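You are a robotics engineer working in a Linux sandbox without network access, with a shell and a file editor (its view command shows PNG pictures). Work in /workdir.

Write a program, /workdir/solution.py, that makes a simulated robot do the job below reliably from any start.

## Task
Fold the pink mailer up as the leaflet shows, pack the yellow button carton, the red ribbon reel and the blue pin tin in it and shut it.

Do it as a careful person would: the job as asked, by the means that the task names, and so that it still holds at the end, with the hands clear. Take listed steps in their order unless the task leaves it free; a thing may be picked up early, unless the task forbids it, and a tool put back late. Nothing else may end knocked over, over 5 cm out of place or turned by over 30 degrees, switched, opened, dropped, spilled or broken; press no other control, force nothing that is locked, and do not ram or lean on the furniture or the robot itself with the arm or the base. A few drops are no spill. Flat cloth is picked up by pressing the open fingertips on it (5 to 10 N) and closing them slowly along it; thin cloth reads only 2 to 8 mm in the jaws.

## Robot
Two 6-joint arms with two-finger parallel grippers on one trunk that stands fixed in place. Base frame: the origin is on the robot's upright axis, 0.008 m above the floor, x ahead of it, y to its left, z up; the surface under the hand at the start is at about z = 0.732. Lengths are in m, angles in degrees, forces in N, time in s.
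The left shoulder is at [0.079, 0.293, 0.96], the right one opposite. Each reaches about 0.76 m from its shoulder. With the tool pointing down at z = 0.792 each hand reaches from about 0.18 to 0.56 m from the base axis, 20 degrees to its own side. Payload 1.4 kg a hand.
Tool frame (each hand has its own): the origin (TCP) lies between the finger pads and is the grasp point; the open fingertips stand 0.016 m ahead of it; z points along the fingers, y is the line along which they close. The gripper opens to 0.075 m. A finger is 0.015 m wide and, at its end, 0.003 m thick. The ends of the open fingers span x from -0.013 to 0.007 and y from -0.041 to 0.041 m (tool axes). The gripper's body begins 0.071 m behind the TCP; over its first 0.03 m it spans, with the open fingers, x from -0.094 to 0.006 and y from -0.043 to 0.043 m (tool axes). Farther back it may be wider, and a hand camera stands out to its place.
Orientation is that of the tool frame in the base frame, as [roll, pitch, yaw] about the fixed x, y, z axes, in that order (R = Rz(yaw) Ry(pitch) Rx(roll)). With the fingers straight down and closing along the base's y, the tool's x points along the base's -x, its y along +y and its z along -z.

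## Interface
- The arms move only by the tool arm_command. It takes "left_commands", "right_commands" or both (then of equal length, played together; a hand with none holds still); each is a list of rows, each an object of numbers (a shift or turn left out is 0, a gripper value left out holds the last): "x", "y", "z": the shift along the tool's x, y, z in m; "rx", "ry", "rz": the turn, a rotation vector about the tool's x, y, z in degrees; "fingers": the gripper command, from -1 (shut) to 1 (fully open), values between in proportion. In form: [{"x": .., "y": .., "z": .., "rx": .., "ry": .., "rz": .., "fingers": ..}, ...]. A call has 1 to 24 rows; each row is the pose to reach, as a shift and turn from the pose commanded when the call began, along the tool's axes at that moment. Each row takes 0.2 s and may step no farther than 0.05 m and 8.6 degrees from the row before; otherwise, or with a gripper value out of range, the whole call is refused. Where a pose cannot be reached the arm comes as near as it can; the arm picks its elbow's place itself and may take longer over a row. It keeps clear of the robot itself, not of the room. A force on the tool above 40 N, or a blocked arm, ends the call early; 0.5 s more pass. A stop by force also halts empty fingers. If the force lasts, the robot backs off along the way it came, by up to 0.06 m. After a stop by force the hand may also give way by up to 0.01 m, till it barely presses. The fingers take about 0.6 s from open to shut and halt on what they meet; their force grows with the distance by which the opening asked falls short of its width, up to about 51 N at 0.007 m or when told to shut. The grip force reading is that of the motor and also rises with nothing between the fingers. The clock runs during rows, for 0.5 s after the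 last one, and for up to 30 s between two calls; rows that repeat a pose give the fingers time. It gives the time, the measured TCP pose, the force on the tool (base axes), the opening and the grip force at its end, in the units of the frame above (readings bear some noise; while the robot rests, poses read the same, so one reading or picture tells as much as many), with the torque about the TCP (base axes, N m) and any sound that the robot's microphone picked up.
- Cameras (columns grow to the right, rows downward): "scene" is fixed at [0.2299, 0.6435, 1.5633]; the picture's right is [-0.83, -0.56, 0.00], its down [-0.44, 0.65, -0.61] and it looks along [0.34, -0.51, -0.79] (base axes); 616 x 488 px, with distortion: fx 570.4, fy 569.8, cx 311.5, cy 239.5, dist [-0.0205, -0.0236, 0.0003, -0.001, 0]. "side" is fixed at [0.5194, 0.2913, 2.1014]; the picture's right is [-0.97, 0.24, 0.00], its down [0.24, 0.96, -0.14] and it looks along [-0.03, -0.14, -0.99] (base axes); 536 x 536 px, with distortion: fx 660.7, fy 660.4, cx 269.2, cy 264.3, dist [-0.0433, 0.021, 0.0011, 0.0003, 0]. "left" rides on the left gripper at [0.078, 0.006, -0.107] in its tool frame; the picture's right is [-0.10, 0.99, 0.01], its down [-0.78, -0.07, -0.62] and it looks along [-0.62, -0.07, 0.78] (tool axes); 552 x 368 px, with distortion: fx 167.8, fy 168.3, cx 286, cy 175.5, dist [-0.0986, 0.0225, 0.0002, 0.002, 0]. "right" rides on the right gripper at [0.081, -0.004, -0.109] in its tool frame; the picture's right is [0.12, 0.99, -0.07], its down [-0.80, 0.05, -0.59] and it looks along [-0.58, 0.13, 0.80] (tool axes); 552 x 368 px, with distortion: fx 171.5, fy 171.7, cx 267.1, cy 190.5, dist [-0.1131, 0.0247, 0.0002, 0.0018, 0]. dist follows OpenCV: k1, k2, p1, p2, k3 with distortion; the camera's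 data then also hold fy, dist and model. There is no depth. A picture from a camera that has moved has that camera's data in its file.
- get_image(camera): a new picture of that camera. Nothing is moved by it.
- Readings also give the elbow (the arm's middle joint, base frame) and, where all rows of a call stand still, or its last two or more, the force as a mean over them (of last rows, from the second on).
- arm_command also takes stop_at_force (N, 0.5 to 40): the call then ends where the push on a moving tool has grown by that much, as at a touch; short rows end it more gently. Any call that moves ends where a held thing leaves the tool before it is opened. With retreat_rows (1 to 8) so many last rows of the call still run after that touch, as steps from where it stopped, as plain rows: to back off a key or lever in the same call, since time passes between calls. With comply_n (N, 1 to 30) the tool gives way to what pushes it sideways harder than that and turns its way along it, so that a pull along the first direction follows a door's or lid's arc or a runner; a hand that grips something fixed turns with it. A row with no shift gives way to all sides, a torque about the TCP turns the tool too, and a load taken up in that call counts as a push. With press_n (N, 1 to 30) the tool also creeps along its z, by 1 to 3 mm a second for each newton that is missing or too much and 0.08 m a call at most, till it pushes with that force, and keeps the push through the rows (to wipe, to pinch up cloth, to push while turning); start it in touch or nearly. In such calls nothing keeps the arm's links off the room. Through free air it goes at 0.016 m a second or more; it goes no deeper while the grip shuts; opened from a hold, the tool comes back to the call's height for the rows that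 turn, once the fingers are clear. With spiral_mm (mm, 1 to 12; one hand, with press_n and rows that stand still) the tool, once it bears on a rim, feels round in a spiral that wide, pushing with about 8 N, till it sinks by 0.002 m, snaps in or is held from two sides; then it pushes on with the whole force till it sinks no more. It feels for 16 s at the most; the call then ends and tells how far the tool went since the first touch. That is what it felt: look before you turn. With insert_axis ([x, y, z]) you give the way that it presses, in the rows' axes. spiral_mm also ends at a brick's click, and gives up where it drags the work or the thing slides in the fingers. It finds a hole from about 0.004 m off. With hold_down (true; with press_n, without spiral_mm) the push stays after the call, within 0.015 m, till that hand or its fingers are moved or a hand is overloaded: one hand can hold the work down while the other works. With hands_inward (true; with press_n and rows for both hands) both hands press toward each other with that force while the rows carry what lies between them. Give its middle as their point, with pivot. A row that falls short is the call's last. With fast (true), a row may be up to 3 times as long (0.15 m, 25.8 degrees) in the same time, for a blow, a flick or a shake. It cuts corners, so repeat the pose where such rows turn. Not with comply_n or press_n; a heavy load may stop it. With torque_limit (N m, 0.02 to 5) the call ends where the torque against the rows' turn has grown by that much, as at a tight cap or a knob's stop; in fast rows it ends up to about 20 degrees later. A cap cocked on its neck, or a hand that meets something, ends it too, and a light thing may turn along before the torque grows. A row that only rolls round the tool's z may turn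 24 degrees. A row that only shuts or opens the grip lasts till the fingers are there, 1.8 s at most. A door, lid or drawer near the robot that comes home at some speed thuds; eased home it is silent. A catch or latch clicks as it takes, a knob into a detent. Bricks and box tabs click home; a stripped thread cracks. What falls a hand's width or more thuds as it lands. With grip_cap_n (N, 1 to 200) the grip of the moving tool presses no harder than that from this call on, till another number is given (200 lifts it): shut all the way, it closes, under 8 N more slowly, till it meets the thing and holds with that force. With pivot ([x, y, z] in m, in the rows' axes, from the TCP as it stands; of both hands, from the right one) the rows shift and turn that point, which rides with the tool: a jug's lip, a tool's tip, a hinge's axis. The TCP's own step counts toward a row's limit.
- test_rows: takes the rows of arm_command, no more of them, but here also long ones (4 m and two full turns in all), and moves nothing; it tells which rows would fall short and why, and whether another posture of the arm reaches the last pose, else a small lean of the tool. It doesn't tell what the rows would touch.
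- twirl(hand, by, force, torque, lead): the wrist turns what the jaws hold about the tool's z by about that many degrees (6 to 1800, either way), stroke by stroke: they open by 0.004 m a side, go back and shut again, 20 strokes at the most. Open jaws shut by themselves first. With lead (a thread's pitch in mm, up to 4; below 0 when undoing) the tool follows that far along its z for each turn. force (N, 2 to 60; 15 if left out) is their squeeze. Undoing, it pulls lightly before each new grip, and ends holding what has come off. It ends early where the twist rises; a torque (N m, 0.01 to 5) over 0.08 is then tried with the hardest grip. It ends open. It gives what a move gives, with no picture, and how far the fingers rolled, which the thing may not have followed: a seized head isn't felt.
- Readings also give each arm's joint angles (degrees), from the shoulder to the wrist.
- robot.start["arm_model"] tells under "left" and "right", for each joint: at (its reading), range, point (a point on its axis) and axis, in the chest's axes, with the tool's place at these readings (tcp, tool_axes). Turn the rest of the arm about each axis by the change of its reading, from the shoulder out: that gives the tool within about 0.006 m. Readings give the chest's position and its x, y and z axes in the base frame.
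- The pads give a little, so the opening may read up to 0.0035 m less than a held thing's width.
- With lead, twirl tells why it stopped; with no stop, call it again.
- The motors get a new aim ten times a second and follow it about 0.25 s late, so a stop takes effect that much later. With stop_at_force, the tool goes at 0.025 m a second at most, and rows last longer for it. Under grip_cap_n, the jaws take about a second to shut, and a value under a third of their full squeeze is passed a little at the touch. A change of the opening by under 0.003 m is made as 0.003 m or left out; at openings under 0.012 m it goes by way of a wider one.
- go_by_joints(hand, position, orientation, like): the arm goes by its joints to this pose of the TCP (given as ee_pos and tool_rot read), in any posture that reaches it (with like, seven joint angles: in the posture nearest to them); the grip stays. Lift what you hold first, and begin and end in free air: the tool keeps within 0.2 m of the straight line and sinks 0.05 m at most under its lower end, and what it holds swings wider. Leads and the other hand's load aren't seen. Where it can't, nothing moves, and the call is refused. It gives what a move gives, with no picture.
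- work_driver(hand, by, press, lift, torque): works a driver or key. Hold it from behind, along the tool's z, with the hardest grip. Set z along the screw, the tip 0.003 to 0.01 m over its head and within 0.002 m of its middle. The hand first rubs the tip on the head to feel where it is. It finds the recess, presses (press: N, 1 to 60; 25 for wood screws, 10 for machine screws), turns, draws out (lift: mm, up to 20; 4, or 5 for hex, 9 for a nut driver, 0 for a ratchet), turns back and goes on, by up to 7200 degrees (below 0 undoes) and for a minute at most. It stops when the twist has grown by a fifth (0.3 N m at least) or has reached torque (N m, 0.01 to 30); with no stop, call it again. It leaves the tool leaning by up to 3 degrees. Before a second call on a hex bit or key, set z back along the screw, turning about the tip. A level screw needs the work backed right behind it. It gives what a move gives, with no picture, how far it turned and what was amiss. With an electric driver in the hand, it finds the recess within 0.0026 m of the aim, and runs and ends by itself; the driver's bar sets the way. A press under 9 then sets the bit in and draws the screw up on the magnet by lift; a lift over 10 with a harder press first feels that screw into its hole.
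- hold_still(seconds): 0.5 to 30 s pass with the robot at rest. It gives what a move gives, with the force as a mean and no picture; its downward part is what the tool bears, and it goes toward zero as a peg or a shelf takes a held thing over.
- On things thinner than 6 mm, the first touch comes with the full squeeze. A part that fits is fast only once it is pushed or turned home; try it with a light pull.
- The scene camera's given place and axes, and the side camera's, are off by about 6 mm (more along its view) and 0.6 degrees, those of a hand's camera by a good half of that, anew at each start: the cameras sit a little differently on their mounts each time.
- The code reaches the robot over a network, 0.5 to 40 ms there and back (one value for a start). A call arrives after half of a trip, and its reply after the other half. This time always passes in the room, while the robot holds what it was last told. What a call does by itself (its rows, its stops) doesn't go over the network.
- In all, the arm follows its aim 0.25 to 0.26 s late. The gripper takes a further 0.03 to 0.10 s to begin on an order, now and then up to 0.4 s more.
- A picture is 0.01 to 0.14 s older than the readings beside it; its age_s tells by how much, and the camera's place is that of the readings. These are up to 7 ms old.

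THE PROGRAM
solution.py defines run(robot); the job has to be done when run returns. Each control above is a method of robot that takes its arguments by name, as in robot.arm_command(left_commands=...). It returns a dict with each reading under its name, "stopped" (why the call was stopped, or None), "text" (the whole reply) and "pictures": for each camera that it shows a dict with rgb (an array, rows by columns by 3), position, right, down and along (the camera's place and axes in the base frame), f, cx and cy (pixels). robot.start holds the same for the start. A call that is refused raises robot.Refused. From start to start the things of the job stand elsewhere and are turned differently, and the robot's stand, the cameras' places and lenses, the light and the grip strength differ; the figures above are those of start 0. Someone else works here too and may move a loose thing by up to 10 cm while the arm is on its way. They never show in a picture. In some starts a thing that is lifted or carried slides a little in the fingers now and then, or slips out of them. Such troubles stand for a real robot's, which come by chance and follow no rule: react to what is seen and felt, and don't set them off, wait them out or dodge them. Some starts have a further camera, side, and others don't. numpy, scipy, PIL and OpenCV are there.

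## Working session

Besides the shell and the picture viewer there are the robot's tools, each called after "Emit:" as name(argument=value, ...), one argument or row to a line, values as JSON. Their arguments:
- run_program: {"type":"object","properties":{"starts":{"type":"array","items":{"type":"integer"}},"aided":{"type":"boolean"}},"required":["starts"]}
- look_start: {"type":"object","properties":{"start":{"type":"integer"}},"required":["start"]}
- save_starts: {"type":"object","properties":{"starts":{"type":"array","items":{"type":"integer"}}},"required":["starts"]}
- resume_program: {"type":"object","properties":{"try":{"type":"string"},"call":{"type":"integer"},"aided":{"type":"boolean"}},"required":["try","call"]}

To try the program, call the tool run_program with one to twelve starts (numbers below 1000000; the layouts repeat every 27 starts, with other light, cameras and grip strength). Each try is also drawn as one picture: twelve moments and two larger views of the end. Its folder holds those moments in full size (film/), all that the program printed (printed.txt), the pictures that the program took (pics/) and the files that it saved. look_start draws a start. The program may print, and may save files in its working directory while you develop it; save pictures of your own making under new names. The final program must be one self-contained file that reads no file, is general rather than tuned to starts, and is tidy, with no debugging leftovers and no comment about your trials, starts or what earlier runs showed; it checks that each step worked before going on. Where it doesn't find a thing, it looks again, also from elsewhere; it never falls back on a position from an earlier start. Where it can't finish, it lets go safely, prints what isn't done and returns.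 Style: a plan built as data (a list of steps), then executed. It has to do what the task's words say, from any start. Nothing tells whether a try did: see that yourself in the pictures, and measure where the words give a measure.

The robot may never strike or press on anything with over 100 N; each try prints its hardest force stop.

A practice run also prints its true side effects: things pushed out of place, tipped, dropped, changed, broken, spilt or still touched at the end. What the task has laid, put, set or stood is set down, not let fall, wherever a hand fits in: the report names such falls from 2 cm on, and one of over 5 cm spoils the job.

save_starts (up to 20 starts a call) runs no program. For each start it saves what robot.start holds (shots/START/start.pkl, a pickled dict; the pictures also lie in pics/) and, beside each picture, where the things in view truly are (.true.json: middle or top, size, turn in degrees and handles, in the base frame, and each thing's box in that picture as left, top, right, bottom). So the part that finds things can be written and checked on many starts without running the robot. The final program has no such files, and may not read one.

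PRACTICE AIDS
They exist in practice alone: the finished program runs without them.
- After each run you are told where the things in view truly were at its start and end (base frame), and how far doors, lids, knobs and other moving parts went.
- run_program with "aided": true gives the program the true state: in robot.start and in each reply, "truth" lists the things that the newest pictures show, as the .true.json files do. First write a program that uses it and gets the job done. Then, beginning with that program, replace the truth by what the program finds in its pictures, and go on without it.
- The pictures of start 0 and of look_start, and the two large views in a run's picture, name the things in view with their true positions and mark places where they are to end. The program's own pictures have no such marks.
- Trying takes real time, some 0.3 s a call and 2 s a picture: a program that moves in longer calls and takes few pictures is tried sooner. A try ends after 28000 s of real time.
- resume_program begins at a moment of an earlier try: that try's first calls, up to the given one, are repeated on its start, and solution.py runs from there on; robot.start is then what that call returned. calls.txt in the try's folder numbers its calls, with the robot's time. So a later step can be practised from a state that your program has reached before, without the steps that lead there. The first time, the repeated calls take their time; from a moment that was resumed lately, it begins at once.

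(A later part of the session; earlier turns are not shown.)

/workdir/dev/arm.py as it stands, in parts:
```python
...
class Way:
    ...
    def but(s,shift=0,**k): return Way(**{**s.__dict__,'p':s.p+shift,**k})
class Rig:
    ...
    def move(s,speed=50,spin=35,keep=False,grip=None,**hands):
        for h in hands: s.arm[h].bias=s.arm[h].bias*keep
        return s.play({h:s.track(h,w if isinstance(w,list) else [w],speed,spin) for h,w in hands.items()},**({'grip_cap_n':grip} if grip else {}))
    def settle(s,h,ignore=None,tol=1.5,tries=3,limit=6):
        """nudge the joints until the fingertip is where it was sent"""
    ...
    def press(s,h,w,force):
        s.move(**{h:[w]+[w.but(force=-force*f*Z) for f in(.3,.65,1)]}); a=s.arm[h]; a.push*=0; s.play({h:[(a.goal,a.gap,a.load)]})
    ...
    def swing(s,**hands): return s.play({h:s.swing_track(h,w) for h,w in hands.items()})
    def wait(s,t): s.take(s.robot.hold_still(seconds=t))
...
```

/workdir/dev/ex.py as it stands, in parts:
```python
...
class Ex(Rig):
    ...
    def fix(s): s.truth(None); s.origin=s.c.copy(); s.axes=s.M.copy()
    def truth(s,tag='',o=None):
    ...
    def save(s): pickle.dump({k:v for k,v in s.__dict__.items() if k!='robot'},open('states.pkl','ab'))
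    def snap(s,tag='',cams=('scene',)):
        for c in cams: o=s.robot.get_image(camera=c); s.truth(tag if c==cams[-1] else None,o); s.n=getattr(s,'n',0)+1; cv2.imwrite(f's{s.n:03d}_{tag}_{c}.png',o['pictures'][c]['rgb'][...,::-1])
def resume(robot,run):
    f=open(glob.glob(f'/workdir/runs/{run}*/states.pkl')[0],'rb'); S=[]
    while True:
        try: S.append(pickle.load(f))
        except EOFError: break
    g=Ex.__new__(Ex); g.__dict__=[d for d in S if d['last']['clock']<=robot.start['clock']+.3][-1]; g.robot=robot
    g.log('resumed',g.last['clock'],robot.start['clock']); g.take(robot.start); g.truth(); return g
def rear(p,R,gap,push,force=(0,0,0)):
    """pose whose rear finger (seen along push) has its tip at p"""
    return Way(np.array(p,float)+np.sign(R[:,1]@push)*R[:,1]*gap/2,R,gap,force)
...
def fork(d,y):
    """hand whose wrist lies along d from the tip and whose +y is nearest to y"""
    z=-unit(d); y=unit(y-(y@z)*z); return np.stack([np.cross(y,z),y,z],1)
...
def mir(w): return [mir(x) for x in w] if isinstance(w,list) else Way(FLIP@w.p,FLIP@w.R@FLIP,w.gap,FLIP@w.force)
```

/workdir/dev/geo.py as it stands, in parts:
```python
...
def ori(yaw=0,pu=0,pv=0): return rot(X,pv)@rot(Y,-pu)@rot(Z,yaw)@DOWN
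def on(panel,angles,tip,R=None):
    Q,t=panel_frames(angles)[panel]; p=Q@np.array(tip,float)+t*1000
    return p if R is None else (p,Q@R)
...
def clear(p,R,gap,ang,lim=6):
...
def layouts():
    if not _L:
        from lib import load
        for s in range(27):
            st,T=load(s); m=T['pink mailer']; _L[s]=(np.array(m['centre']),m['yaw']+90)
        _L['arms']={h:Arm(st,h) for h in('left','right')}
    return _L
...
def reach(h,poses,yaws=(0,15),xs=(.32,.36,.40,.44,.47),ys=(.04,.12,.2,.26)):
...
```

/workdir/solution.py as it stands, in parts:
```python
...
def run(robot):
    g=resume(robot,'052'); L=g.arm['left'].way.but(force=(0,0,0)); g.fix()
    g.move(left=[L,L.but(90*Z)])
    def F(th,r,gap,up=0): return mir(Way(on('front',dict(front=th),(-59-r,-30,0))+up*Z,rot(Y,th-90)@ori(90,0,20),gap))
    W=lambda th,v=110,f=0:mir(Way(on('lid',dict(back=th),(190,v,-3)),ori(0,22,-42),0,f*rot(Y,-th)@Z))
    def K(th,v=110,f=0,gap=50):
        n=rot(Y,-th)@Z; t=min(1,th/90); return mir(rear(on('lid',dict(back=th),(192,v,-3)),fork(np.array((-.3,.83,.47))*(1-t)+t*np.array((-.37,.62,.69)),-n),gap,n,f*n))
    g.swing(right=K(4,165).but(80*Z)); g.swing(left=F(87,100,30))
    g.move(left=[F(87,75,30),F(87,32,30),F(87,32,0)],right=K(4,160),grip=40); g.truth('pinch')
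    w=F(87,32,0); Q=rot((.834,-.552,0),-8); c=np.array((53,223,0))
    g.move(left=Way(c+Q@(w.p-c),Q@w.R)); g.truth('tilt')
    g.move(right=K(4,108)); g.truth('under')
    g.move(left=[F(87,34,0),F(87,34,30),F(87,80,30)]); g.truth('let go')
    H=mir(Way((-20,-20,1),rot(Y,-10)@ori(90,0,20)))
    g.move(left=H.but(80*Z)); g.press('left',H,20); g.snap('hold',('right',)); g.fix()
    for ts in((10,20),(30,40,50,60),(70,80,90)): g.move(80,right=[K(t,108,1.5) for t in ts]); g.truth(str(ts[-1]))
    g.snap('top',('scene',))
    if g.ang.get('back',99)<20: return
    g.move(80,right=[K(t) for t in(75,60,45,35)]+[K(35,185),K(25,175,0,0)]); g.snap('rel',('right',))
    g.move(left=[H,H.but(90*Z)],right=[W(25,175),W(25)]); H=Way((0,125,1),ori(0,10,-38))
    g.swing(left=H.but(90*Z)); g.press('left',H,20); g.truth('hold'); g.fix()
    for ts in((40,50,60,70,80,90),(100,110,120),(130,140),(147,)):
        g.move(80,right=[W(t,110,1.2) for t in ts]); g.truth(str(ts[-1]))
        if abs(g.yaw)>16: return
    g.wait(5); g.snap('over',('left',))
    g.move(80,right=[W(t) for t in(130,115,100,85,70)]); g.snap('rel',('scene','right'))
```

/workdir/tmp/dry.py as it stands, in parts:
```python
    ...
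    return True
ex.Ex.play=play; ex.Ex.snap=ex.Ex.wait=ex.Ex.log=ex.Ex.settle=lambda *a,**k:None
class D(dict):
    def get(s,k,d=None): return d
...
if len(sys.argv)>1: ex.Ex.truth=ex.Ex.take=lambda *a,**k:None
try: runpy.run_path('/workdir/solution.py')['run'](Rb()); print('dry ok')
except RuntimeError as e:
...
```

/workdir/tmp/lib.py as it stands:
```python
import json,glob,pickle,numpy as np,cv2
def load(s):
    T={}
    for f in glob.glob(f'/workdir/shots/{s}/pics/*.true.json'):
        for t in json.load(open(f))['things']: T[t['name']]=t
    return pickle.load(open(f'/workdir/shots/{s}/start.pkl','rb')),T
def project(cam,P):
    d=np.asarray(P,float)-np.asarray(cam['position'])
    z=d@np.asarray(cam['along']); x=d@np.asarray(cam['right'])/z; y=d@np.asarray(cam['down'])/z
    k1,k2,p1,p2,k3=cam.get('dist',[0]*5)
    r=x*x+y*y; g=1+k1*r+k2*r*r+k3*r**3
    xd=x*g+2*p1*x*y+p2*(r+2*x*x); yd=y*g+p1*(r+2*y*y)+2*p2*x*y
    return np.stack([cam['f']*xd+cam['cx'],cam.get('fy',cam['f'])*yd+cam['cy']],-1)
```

```bash
cd /workdir && python3 - <<'E'
s=open('solution.py').read()
s=s.replace("(192,v,-3)","(252,v-57,-3)").replace("K(4,160)","K(3,165)").replace("K(4,108)","K(3,108)").replace(",-8);",",-10);")
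s=s.replace("W=lambda th,v=110,f=0:mir(Way(on('lid',dict(back=th),(190,v,-3))","W=lambda th,v=110,f=0:mir(Way(on('lid',dict(back=th),(np.interp(th,(100,120,135),(200,185,150)),v-np.interp(th,(100,135),(0,20)),-3))")
s=s.replace("g.move(80,right=[W(t,110,1.2) for t in ts]); g.truth(str(ts[-1]))","g.move(80,right=[W(t,110,1.2) for t in ts]); g.look(str(ts[-1]))").replace("(40,50,60,70,80,90),(100,110,120),(130,140),(147,)","(40,50,60,70,80,90),(100,110),(120,130),(140,),(147,)")
s=s.replace("[K(35,185),K(25,175,0,0)]","[K(35,185),K(35,240),K(25,240,0,0)]")
open('solution.py','w').write(s)
s=open('dev/ex.py').read()
s=s.replace("    def snap(s","""    def look(s,tag=''):
        for c in('scene','side','left','right'): s.truth(tag if c=='right' else None,s.robot.get_image(camera=c))
    def snap(s""")
open('dev/ex.py','w').write(s)
E
sed -i 's/ex.Ex.snap=/ex.Ex.look=ex.Ex.snap=/' tmp/dry.py; python3 -c "
import pickle; print(pickle.load(open('/workdir/shots/7/start.pkl','rb'))['pictures'].keys())"; python3 tmp/dry.py 052 55
```

```text
dict_keys(['scene', 'right', 'left', 'side'])
UNREACHABLE swing right 0.017189824480170406 [16. 77. 32. 25. 39. 49.] [10]
```

```bash
cd /workdir && cat > tmp/r.py <<'E'
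import sys; sys.path[:0]=['/workdir/dev']
from ex import *
from geo import *
print(layouts()['arms']['right'].rng.T)
for d0,d1 in(((-.3,.83,.47),(-.37,.62,.69)),((-.5,.74,.45),(-.45,.62,.64)),((-.6,.66,.45),(-.5,.66,.56))):
    def K(th,v=110,f=0,gap=50):
        n=rot(Y,-th)@Z; t=min(1,th/90); return mir(rear(on('lid',dict(back=th),(255,v-57,-3)),fork(np.array(d0)*(1-t)+t*np.array(d1),-n),gap,n,f*n))
    reach('right',[(w.p,w.R) for w in [K(3,165)]+[K(t) for t in(3,20,40,60,75,90)]],yaws=(0,7),xs=(.36,.39,.42),ys=(.04,.12,.24))
    for t in(5,30,60,90): w=K(t); print(t,clear(w.p,w.R,w.gap,dict(back=t+4),12))
E
python3 tmp/r.py
```

```text
[[-148.  -88.    2.  -88.    2. -118.]
 [ 173.  118.  175.   88.  178.  118.]]
y 0.04        ok      2@1: 459@5:234 |      5@1: 446@5:234 453@5:234 |
y 0.12        ok 479@4:234 487@5:234 |     27@1: 476@5:234 484@5:234 |
y 0.24     42@1: 525@5:234     87@1: | 518@5:234     91@1:    121@1: |
5 {'f->lid': 4, 'f->tuck': 0, 'f->wingR': 9, 'body z': 40}
30 {'f->tuck': -1}
60 {'f->tuck': -1}
90 {'f->tuck': 4}
y 0.04        ok        ok        ok |        ok        ok 472@4:234 |
y 0.12        ok        ok     11@1: |        ok 497@4:234 503@4:234 |
y 0.24     17@1:     37@1:     61@1: |     45@1: 537@5:234     85@1: |
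5 {'f->lid': 1, 'f->tuck': -1, 'f->wingR': -1, 'body z': 38}
30 {'f->lid': 6, 'f->tuck': -1}
60 {'f->tuck': -1}
90 {'f->tuck': 1}
y 0.04        ok        ok        ok |        ok        ok        ok |
y 0.12        ok        ok        ok |        ok        ok     24@1: |
y 0.24        ok     25@1:     49@1: | 549@4:234     55@1:     78@1: |
5 {'f->lid': -1, 'f->tuck': -1, 'f->wingR': -1, 'body z': 37}
30 {'f->lid': 1, 'f->tuck': -1, 'f->wingR': 8}
60 {'f->tuck': -1}
90 {'f->tuck': -1}
```

```bash
cd /workdir && cat > solution.py <<'E'
import sys; sys.path[:0]=['/workdir/dev']
from ex import *
def run(robot):
    g=resume(robot,'049'); g.fix()
    O=lambda lean:rot(Y,-lean)@ori(90,0,30)
    P=lambda u,w,lean=6,gap=75,f=(0,0,0):rear((u,-25,w),O(lean),gap,X,f)
    def A(hinge,r,th,lean=6,gap=75,fr=0,fn=0,deep=0):
        N=rot(Y,th); p=hinge*X+N@(-r,0,-1)+deep*O(lean)[:,2]/.866; return P(p[0],p[2],lean,gap,N@(fr,0,fn))
    def bite(f,L):
        g.move(right=[P(-130,15),P(-128,6),P(-127,-5)])
        g.move(20,right=[P(-121,-5,f=(f*k,0,0)) for k in(.3,.7,1)],left=[L.but(force=(-(f-5)*k,0,-20)) for k in(.3,.7,1)]); g.truth('bite')
    L=mir(Way((88,5,1),ori(90,0,35)))
    g.swing(right=P(-130,50),left=L.but(40*Z)); g.press('left',L,20); g.truth('hold'); g.fix()
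    bite(7,L)
    g.move(25,right=[A(59,180,t,6,75,7,1.5) for t in(3,7)]); g.truth('7')
    g.move(70,right=[A(59,180,t,6+t/6,75-t/2,6,1.5) for t in(15,25,35)]); g.truth('35')
    g.move(70,right=[A(59,180,t,6+t/6,75-t/2,5,1) for t in(45,55,65,73)]); g.wait(2); g.look('73')
    g.move(70,right=[A(59,180,t,6+t/6,75-t/2,f) for t,f in((62,5),(50,4),(40,2))]+[A(59,205,38,12,55),P(-135,60)],left=L.but(force=-20*Z)); g.look('rel')
    L2=Way((35,-15,1),ori(0,0,-35)); L2=mir(Way((20,5,1),ori(90,0,38)))
    g.move(left=[L,L.but(50*Z),L2.but((15,0,45)),L2.but((3,0,15))]); L=L2; g.press('left',L,20); g.look('hold'); g.fix()
    for k in range(3):
        bite(10,L)
        g.move(25,right=[A(-59,62,t,6+t/5,75,10-t/12,4) for t in(8,16,24,32,40)]); g.truth('40')
        g.move(40,right=[A(-59,62,55,16,65,4,2)],left=L.but(force=-20*Z)); g.truth('55')
        g.move(60,right=[A(-59,62,35,16,60,1),P(-130,30,20,50),P(-126,10,20,50)]); g.truth('rel')
        if g.ang.get('front',99)>15: break
    else: return
    g.move(40,right=[A(-59,62,t,20,40,1,1.5,17) for t in(27,40,55,70)]); g.truth('70')
    for ts in((85,100,115),(130,140),(147,)): g.move(40,right=[A(-59,46,t,20,40,0,3) for t in ts]); g.truth(str(ts[-1]))
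    g.settle('right'); g.wait(5); g.truth('over')
    g.move(right=[A(-59,46,t,20,40) for t in(130,110,90)]+[P(-75,46,20,50),P(-80,90,20,50)]); g.truth('rel')
    W=lambda th,v=110,f=0:Way(on('lid',dict(back=th),(np.interp(th,(100,120,135),(200,185,150)),v-np.interp(th,(100,135),(0,20)),-3)),ori(0,22,-42),0,f*rot(Y,-th)@Z)
    H=Way((0,-125,1),ori(0,10,38))
    g.move(left=[L,L.but(90*Z),L.but((40,130,110))],right=P(-60,100,10,0).but(-90*Y)); g.swing(right=H.but(90*Z),left=W(25,170).but(50*Z)); g.press('right',H,20); g.truth('hold'); g.fix()
    g.move(left=[W(20,165),W(20)])
    for ts in((30,40,50,60,70,80,90),(100,110),(120,130),(140,),(147,)):
        g.move(80,left=[W(t,110,1.2) for t in ts]); g.look(str(ts[-1]))
        if abs(g.yaw)>16: return
    g.wait(5); g.snap('over',('right',))
    g.move(80,left=[W(t) for t in(130,115,100,85,70)]); g.look('rel'); g.snap('rel')
E
python3 tmp/dry.py 049 12
```

```text
dry ok
```

```bash
cd /workdir && cat solution.py && ls runs | tail -15
```

```text
import sys; sys.path[:0]=['/workdir/dev']
from ex import *
def run(robot):
    g=resume(robot,'049'); g.fix()
    O=lambda lean:rot(Y,-lean)@ori(90,0,30)
    P=lambda u,w,lean=6,gap=75,f=(0,0,0):rear((u,-25,w),O(lean),gap,X,f)
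    def A(hinge,r,th,lean=6,gap=75,fr=0,fn=0,deep=0):
        N=rot(Y,th); p=hinge*X+N@(-r,0,-1)+deep*O(lean)[:,2]/.866; return P(p[0],p[2],lean,gap,N@(fr,0,fn))
    def bite(f,L):
        g.move(right=[P(-130,15),P(-128,6),P(-127,-5)])
        g.move(20,right=[P(-121,-5,f=(f*k,0,0)) for k in(.3,.7,1)],left=[L.but(force=(-(f-5)*k,0,-20)) for k in(.3,.7,1)]); g.truth('bite')
    L=mir(Way((88,5,1),ori(90,0,35)))
    g.swing(right=P(-130,50),left=L.but(40*Z)); g.press('left',L,20); g.truth('hold'); g.fix()
    bite(7,L)
    g.move(25,right=[A(59,180,t,6,75,7,1.5) for t in(3,7)]); g.truth('7')
    g.move(70,right=[A(59,180,t,6+t/6,75-t/2,6,1.5) for t in(15,25,35)]); g.truth('35')
    g.move(70,right=[A(59,180,t,6+t/6,75-t/2,5,1) for t in(45,55,65,73)]); g.wait(2); g.look('73')
    g.move(70,right=[A(59,180,t,6+t/6,75-t/2,f) for t,f in((62,5),(50,4),(40,2))]+[A(59,205,38,12,55),P(-135,60)],left=L.but(force=-20*Z)); g.look('rel')
    L2=Way((35,-15,1),ori(0,0,-35)); L2=mir(Way((20,5,1),ori(90,0,38)))
    g.move(left=[L,L.but(50*Z),L2.but((15,0,45)),L2.but((3,0,15))]); L=L2; g.press('left',L,20); g.look('hold'); g.fix()
    for k in range(3):
        bite(10,L)
        g.move(25,right=[A(-59,62,t,6+t/5,75,10-t/12,4) for t in(8,16,24,32,40)]); g.truth('40')
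        g.move(40,right=[A(-59,62,55,16,65,4,2)],left=L.but(force=-20*Z)); g.truth('55')
        g.move(60,right=[A(-59,62,35,16,60,1),P(-130,30,20,50),P(-126,10,20,50)]); g.truth('rel')
        if g.ang.get('front',99)>15: break
    else: return
    g.move(40,right=[A(-59,62,t,20,40,1,1.5,17) for t in(27,40,55,70)]); g.truth('70')
    for ts in((85,100,115),(130,140),(147,)): g.move(40,right=[A(-59,46,t,20,40,0,3) for t in ts]); g.truth(str(ts[-1]))
    g.settle('right'); g.wait(5); g.truth('over')
    g.move(right=[A(-59,46,t,20,40) for t in(130,110,90)]+[P(-75,46,20,50),P(-80,90,20,50)]); g.truth('rel')
    W=lambda th,v=110,f=0:Way(on('lid',dict(back=th),(np.interp(th,(100,120,135),(200,185,150)),v-np.interp(th,(100,135),(0,20)),-3)),ori(0,22,-42),0,f*rot(Y,-th)@Z)
    H=Way((0,-125,1),ori(0,10,38))
    g.move(left=[L,L.but(90*Z),L.but((40,130,110))],right=P(-60,100,10,0).but(-90*Y)); g.swing(right=H.but(90*Z),left=W(25,170).but(50*Z)); g.press('right',H,20); g.truth('hold'); g.fix()
    g.move(left=[W(20,165),W(20)])
    for ts in((30,40,50,60,70,80,90),(100,110),(120,130),(140,),(147,)):
        g.move(80,left=[W(t,110,1.2) for t in ts]); g.look(str(ts[-1]))
        if abs(g.yaw)>16: return
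    g.wait(5); g.snap('over',('right',))
    g.move(80,left=[W(t) for t in(130,115,100,85,70)]); g.look('rel'); g.snap('rel')
042_start7
043_start7
044_start7
045_start7
046_start7
047_start7
048_start7
049_start7
050_start7
051_start7
052_start7
053_start7
054_start7
055_start7
056_start7
```

```bash
cd /workdir && cat dev/arm.py && cat dev/ex.py
```

```text
import numpy as np, cv2
from scipy.spatial.transform import Rotation as Rot
from kin import rot, Rm, rpy
from model import *
X,Y,Z=np.eye(3)
JOINTS=[0,1,3,4,5,6]
TIP=np.array([0,0,0.016])
FRICTION=np.array([.48,.48,.5,1.05,1.05,.78]); LOADED=np.array([0,.135,.13,.22,.1,0]); DROOP=np.array([0,.033,.027,.06,.2,0]); MASS=np.array([1.3,.9,.46,.36,.6])
LAG=np.array([0,0,0,0.8,0.6,0.6])
def rv(w): 
    n=np.linalg.norm(w); return rot(w,n) if n>1e-9 else np.eye(3)
def turn(R): return Rot.from_matrix(R).as_rotvec(degrees=True)
# offsets 0:6, play 6:12, shift 12:15, tilt 15:18, links 18:23, lateral 23:25, warp 25:34, sag 34:37, mount 37:43
PRIOR=np.r_[[0]*6,-.2,-.06,-.05,-.08,-.16,-.05,0,0,0,0,-.7,0,[0]*5,0,0,[0]*9,0,0,0,[0]*6].astype(float)
SPREAD=np.r_[1,1,1,3,3,3,[.05]*6,10,10,10,.5,.5,1,6,2,2,2,2,2,2,[1]*9,.1,.1,.3,3,3,4,.4,.4,.4].astype(float)
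class Arm:
    def __init__(s,start,side):
        m=start['arm_model'][side]; s.side=side
        C=np.array(start['chest axes']).T; c=np.array(start['chest position'])
        s.at=np.array(m['at'])[JOINTS]; s.rng=np.array(m['range'])[JOINTS]
        s.pt=np.array(m['point'])[JOINTS]@C.T+c; s.ax=np.array(m['axis'])[JOINTS]@C.T
        s.ax/=np.linalg.norm(s.ax,axis=1)[:,None]
        s.K=np.array([np.cross(np.eye(3),a) for a in s.ax]); s.K2=s.K@s.K
        s.tcp=C@m['tcp']+c; s.R0=Rm(start[side+'_tool_rot'])
        s.cal=PRIOR.copy(); s.cal[15:18]=0
        s.sent=(np.array(start[side+'_ee_pos']),s.R0); s.goal=s.at.copy(); s.push=np.zeros(6); s.bias=np.zeros(6); s.q=s.at.copy(); s.gap=75
    def chain(s,q):
        t=np.radians(q-s.at)[:,None,None]; Q=np.eye(3)+np.sin(t)*s.K+(1-np.cos(t))*s.K2
        R=np.eye(3);t=np.zeros(3);pts=np.empty((6,3));axs=np.empty((6,3))
        for i in range(6):
            pts[i]=R@s.pt[i]+t; axs[i]=R@s.ax[i]; R=R@Q[i]; t=pts[i]-R@s.pt[i]
        return R@s.tcp+t,R@s.R0,pts,axs
    def true(s,q,drive=0,cal=None):
        c=s.cal if cal is None else cal
        p,R,pts,axs=s.chain(q+c[:6]+c[6:12]*drive)
        d=np.diff(pts,axis=0); d/=np.linalg.norm(d,axis=1)[:,None]
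        p=p+1e-3*(c[18:23]@d+c[23:25]@axs[[1,4]]+10*(p-[.38,.1,.82])@c[25:34].reshape(3,3))
        T=rv(c[15:18]); mid=np.array([.38,.1,.82])
        return T@(p-mid)+mid+1e-3*c[12:15],T@R,pts,axs
    def solve(s,p,R,q=None,fk=None,n=30):
        q=np.array(s.goal if q is None else q,float); fk=fk or s.true
        for _ in range(n):
            pp,RR,pts,axs=fk(q)
            e=np.r_[p-pp,0.2*np.radians(turn(R@RR.T))]
            if e@e<1e-8: break
            J=np.r_[np.cross(axs,pp-pts).T,0.2*axs.T]
            d=np.degrees(np.linalg.solve(J.T@J+1e-4*np.eye(6),J.T@e)); d*=min(1,25/np.abs(d).max())
            q=np.clip(q+d,s.rng[:,0]+2,s.rng[:,1]-2)
        return q,np.linalg.norm(e)
    def lead(s,q,push):
        p,R,pts,axs=s.chain(q); com=np.r_[(pts[1:5]+pts[2:6])/2,[pts[5]+.04*R[:,2]]]
        t=np.array([9.81*MASS[max(j-1,0):]@np.cross(Z,com[max(j-1,0):]-pts[j])@axs[j] for j in range(6)])
        return push*(FRICTION+LOADED*abs(t)-s.cal[6:12])-DROOP*t
    def tip(s):
        p,R=s.true(s.q,s.push)[:2]; return p+R@TIP,R
    def aim(s):
        p,R=s.true(s.goal)[:2]; return p+R@TIP,R
STIFFNESS=np.radians([80,80,80,10,10,10.])
class Way:
    def __init__(s,p,R,gap=0,force=(0,0,0)): s.p=np.array(p,float); s.R=R; s.gap=gap; s.force=np.array(force,float)
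    def but(s,shift=0,**k): return Way(**{**s.__dict__,'p':s.p+shift,**k})
class Rig:
    def __init__(s,robot):
        s.robot=robot; s.arm={h:Arm(robot.start,h) for h in('left','right')}; s.take(robot.start); s.origin=np.zeros(3); s.axes=np.eye(3)
        for a in s.arm.values(): a.load=np.zeros(6); a.step=0*a.load
    def take(s,o):
        s.last=o
        for h,a in s.arm.items():
            a.read=(np.array(o[h+'_ee_pos']),Rm(o[h+'_tool_rot'])); a.q=np.array(o[h+'_joint angles'])[JOINTS]
            a.force=np.array(o[h+'_wrist_force']); a.width=o[h+'_grip_width']*1000
    def play(s,tracks,**kw):
        """tracks: hand -> list of (joint angles, gap, extra angles that bear the load)"""
        n=max(map(len,tracks.values()))
        for k in range(0,n,24):
            cmds={}
            for h,tr in tracks.items():
                a=s.arm[h]; p0,R0=a.sent; rows=[]
                for i in range(k,min(n,k+24)):
                    q,a.gap,a.load=tr[min(i,len(tr)-1)]
                    a.push=np.clip(a.push+(q-a.goal)/0.15,-1,1); a.goal=q
                    nxt=tr[i+1][0]-q if i+1<min(len(tr),k+24) else 0*q
                    p,R=a.chain(np.clip(q+a.load+a.lead(q,a.push)+LAG*nxt,a.rng[:,0]+.5,a.rng[:,1]-.5))[:2]; a.sent=(p,R)
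                    rows.append(dict(zip(('x','y','z','rx','ry','rz','fingers'),np.r_[R0.T@(p-p0),turn(R0.T@R),np.clip(a.gap/37.5-1,-1,1)].tolist())))
                cmds[h+'_commands']=rows
            o=s.robot.arm_command(**cmds,fast=True,**kw); s.take(o)
            extra={k:v for k,v in o.items() if k not in s.robot.start and 'allow a turn' not in k and 'mean force' not in k and k!='stops so far'}
            if extra: s.log('EXTRA',extra)
            if o['stopped']:
                s.log('STOPPED',o['stopped'])
                for h in tracks:
                    a=s.arm[h]; a.sent=a.read; a.goal=a.q.copy(); a.push*=0; a.load=0*a.load; a.bias*=0
                return False
        return True
    def world(s,w): return s.origin+s.axes@w.p/1000,s.axes@w.R
    def tip(s,h): return (s.arm[h].tip()[0]-s.origin)@s.axes*1000
    def track(s,h,ways,speed=50,spin=35):
        a=s.arm[h]; p0,R0=a.aim(); g0=a.gap; l0=a.load; q=a.goal; tr=[]
        for w in ways:
            p,R=s.world(w); t=turn(R@R0.T); qs=[]
            n=int(max(np.linalg.norm(p-p0)*1000/speed,np.linalg.norm(t)/spin,abs(w.gap-g0)/100)/0.2+0.999) or 1
            for f in np.arange(1,n+1)/n:
                Rt=rv(t*f)@R0; q,e=a.solve(p0+f*(p-p0)-Rt@TIP,Rt,q); qs.append((q,f))
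                if e>0.01: raise RuntimeError(f'UNREACHABLE {h} {e} {q.round()}')
            pts,axs=a.chain(q)[2:]; l=np.cross(axs,p-pts)@(s.axes@w.force)/STIFFNESS+a.bias
            tr+=[(q,g0+f*(w.gap-g0),l0+f*(l-l0)) for q,f in qs]; p0,R0,g0,l0=p,R,w.gap,l
        a.way=w; return tr
    def move(s,speed=50,spin=35,keep=False,grip=None,**hands):
        for h in hands: s.arm[h].bias=s.arm[h].bias*keep
        return s.play({h:s.track(h,w if isinstance(w,list) else [w],speed,spin) for h,w in hands.items()},**({'grip_cap_n':grip} if grip else {}))
    def settle(s,h,ignore=None,tol=1.5,tries=3,limit=6):
        """nudge the joints until the fingertip is where it was sent"""
        a=s.arm[h]
        for _ in range(tries):
            p,R=a.aim(); e=p-a.tip()[0]; n=np.zeros(3) if ignore is None else s.axes@ignore
            if np.linalg.norm(e-n*(e@n))*1000<tol: return True
            d=a.solve(p-n*(e@n)-R@TIP,R)[0]-a.q-a.cal[6:12]*a.push; d[abs(d)<.12]=0
            bias=np.clip(a.bias+d,-limit*np.array([.3,.3,.3,1.3,1,.6]),limit*np.array([.3,.3,.3,1.3,1,.6])); a.push=np.clip(a.push+d/.15,-1,1)
            load=a.load+bias-a.bias; a.bias=bias; s.play({h:[(a.goal,a.gap,load)]})
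        return False
    def press(s,h,w,force):
        s.move(**{h:[w]+[w.but(force=-force*f*Z) for f in(.3,.65,1)]}); a=s.arm[h]; a.push*=0; s.play({h:[(a.goal,a.gap,a.load)]})
    def swing_track(s,h,w):
        a=s.arm[h]; p,R=s.world(w); q,e=min((a.solve(p-R@TIP,R,np.r_[a.at[:5],r],n=50) for r in (0,-90,90)),key=lambda r:r[1])
        if e>0.01: raise RuntimeError(f'UNREACHABLE swing {h} {e} {q.round()}')
        n=int(np.max(np.abs(q-a.goal)/[6,6,6,7,7,9]))+2; a.bias=0*a.bias; a.way=w
        return [(a.goal+(q-a.goal)*t,a.gap+(w.gap-a.gap)*t,a.load*(1-t)) for t in (1-np.cos(np.pi*np.arange(1,n+1)/n))/2]
    def swing(s,**hands): return s.play({h:s.swing_track(h,w) for h,w in hands.items()})
    def wait(s,t): s.take(s.robot.hold_still(seconds=t))
    def log(s,*a): print(*a,file=open('log.txt','a'))
def calibrate(a,obs):
    """obs: (q, drive, camera R and p in the tool, seen R, seen p, weight)"""
    def res(c):
        r=[(c-PRIOR)/SPREAD]
        for q,drive,Rc,pc,Rs,ps,W in obs:
            p,R=a.true(q,drive,c)[:2]
            r.append(W@np.r_[np.radians(turn(R@rv(c[40:43])@Rc@Rs.T)),p+R@(pc+1e-3*c[37:40])-ps])
        return np.concatenate(r)
    c=a.cal.copy()
    for _ in range(3):
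        r=res(c); J=np.stack([(res(c+1e-3*e)-r)/1e-3 for e in np.eye(len(c))],1); c-=np.linalg.lstsq(J,r,rcond=None)[0]
    a.cal=c; return np.sqrt(np.mean(res(c)**2))
import pickle, glob, os
from arm import *
import geo
from geo import on, flat_hand, ori
np.set_printoptions(precision=1,suppress=True,linewidth=220)
SHORT={'front wall':'front','back wall':'back','lid':'lid','tuck flap':'tuck'}
for w,c in(('left','L'),('right','R')):
    SHORT.update({f'{w} front ear':'fear'+c,f'{w} back ear':'bear'+c,f'{w} outer wall':'outer'+c,f'{w} wall top':'top'+c,f'{w} inner wall':'inner'+c,f'{w} lid wing':'wing'+c})
class Ex(Rig):
    def setup(s,cal):
        for h,c in pickle.load(open(cal,'rb')).items(): s.arm[h].cal=c
        s.ang={}; s.told={}; s.moved=[]; s.truth(); s.fix()
    def fix(s): s.truth(None); s.origin=s.c.copy(); s.axes=s.M.copy()
    def truth(s,tag='',o=None):
        o=o or s.last
        for t in o.get('truth',[]):
            n=t['name'].replace('pink mailer ','')
            if n=='pink mailer': s.c=np.array(t['centre']); s.yaw=t['yaw']+90; s.tilt=t['tilt']; s.M=rot(Z,s.yaw)
            elif 'now' in t: s.ang[SHORT.get(n,n)]=t['now']
        if tag is None: return
        f=lambda v:','.join(f'{x:.0f}' for x in v); new={k:v for k,v in s.ang.items() if abs(v-s.told.get(k,0))>1.5}; s.told.update(new)
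        s.log(tag,f"@{s.last['clock']:.1f} c",f((s.c-s.origin)@s.axes*1000),f([s.yaw,s.tilt]),' '.join(f'{k}={v:.0f}' for k,v in sorted(new.items())),'|',*[f"{h[0]} {f(s.tip(h))} e{f((a.tip()[0]-a.aim()[0])@s.axes*1000)} F{f(a.force@s.M)} g{a.width:.0f}" for h,a in s.arm.items() if h in s.moved])
    def play(s,tracks,**kw):
        s.moved=list(tracks); r=Rig.play(s,tracks,**kw); s.save()
        if (not r and 'stop_at_force' not in kw) or any('out of reach' in k for k in s.last): s.truth('ABORT'); raise RuntimeError('abort')
        return r
    def save(s): pickle.dump({k:v for k,v in s.__dict__.items() if k!='robot'},open('states.pkl','ab'))
    def look(s,tag=''):
        for c in('scene','side','left','right'): s.truth(tag if c=='right' else None,s.robot.get_image(camera=c))
    def snap(s,tag='',cams=('scene',)):
        for c in cams: o=s.robot.get_image(camera=c); s.truth(tag if c==cams[-1] else None,o); s.n=getattr(s,'n',0)+1; cv2.imwrite(f's{s.n:03d}_{tag}_{c}.png',o['pictures'][c]['rgb'][...,::-1])
def resume(robot,run):
    f=open(glob.glob(f'/workdir/runs/{run}*/states.pkl')[0],'rb'); S=[]
    while True:
        try: S.append(pickle.load(f))
        except EOFError: break
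    g=Ex.__new__(Ex); g.__dict__=[d for d in S if d['last']['clock']<=robot.start['clock']+.3][-1]; g.robot=robot
    g.log('resumed',g.last['clock'],robot.start['clock']); g.take(robot.start); g.truth(); return g
def rear(p,R,gap,push,force=(0,0,0)):
    """pose whose rear finger (seen along push) has its tip at p"""
    return Way(np.array(p,float)+np.sign(R[:,1]@push)*R[:,1]*gap/2,R,gap,force)
def unit(v): v=np.array(v,float); return v/np.linalg.norm(v)
def fork(d,y):
    """hand whose wrist lies along d from the tip and whose +y is nearest to y"""
    z=-unit(d); y=unit(y-(y@z)*z); return np.stack([np.cross(y,z),y,z],1)
FLIP=np.diag([1.,-1,1])
def mir(w): return [mir(x) for x in w] if isinstance(w,list) else Way(FLIP@w.p,FLIP@w.R@FLIP,w.gap,FLIP@w.force)
```

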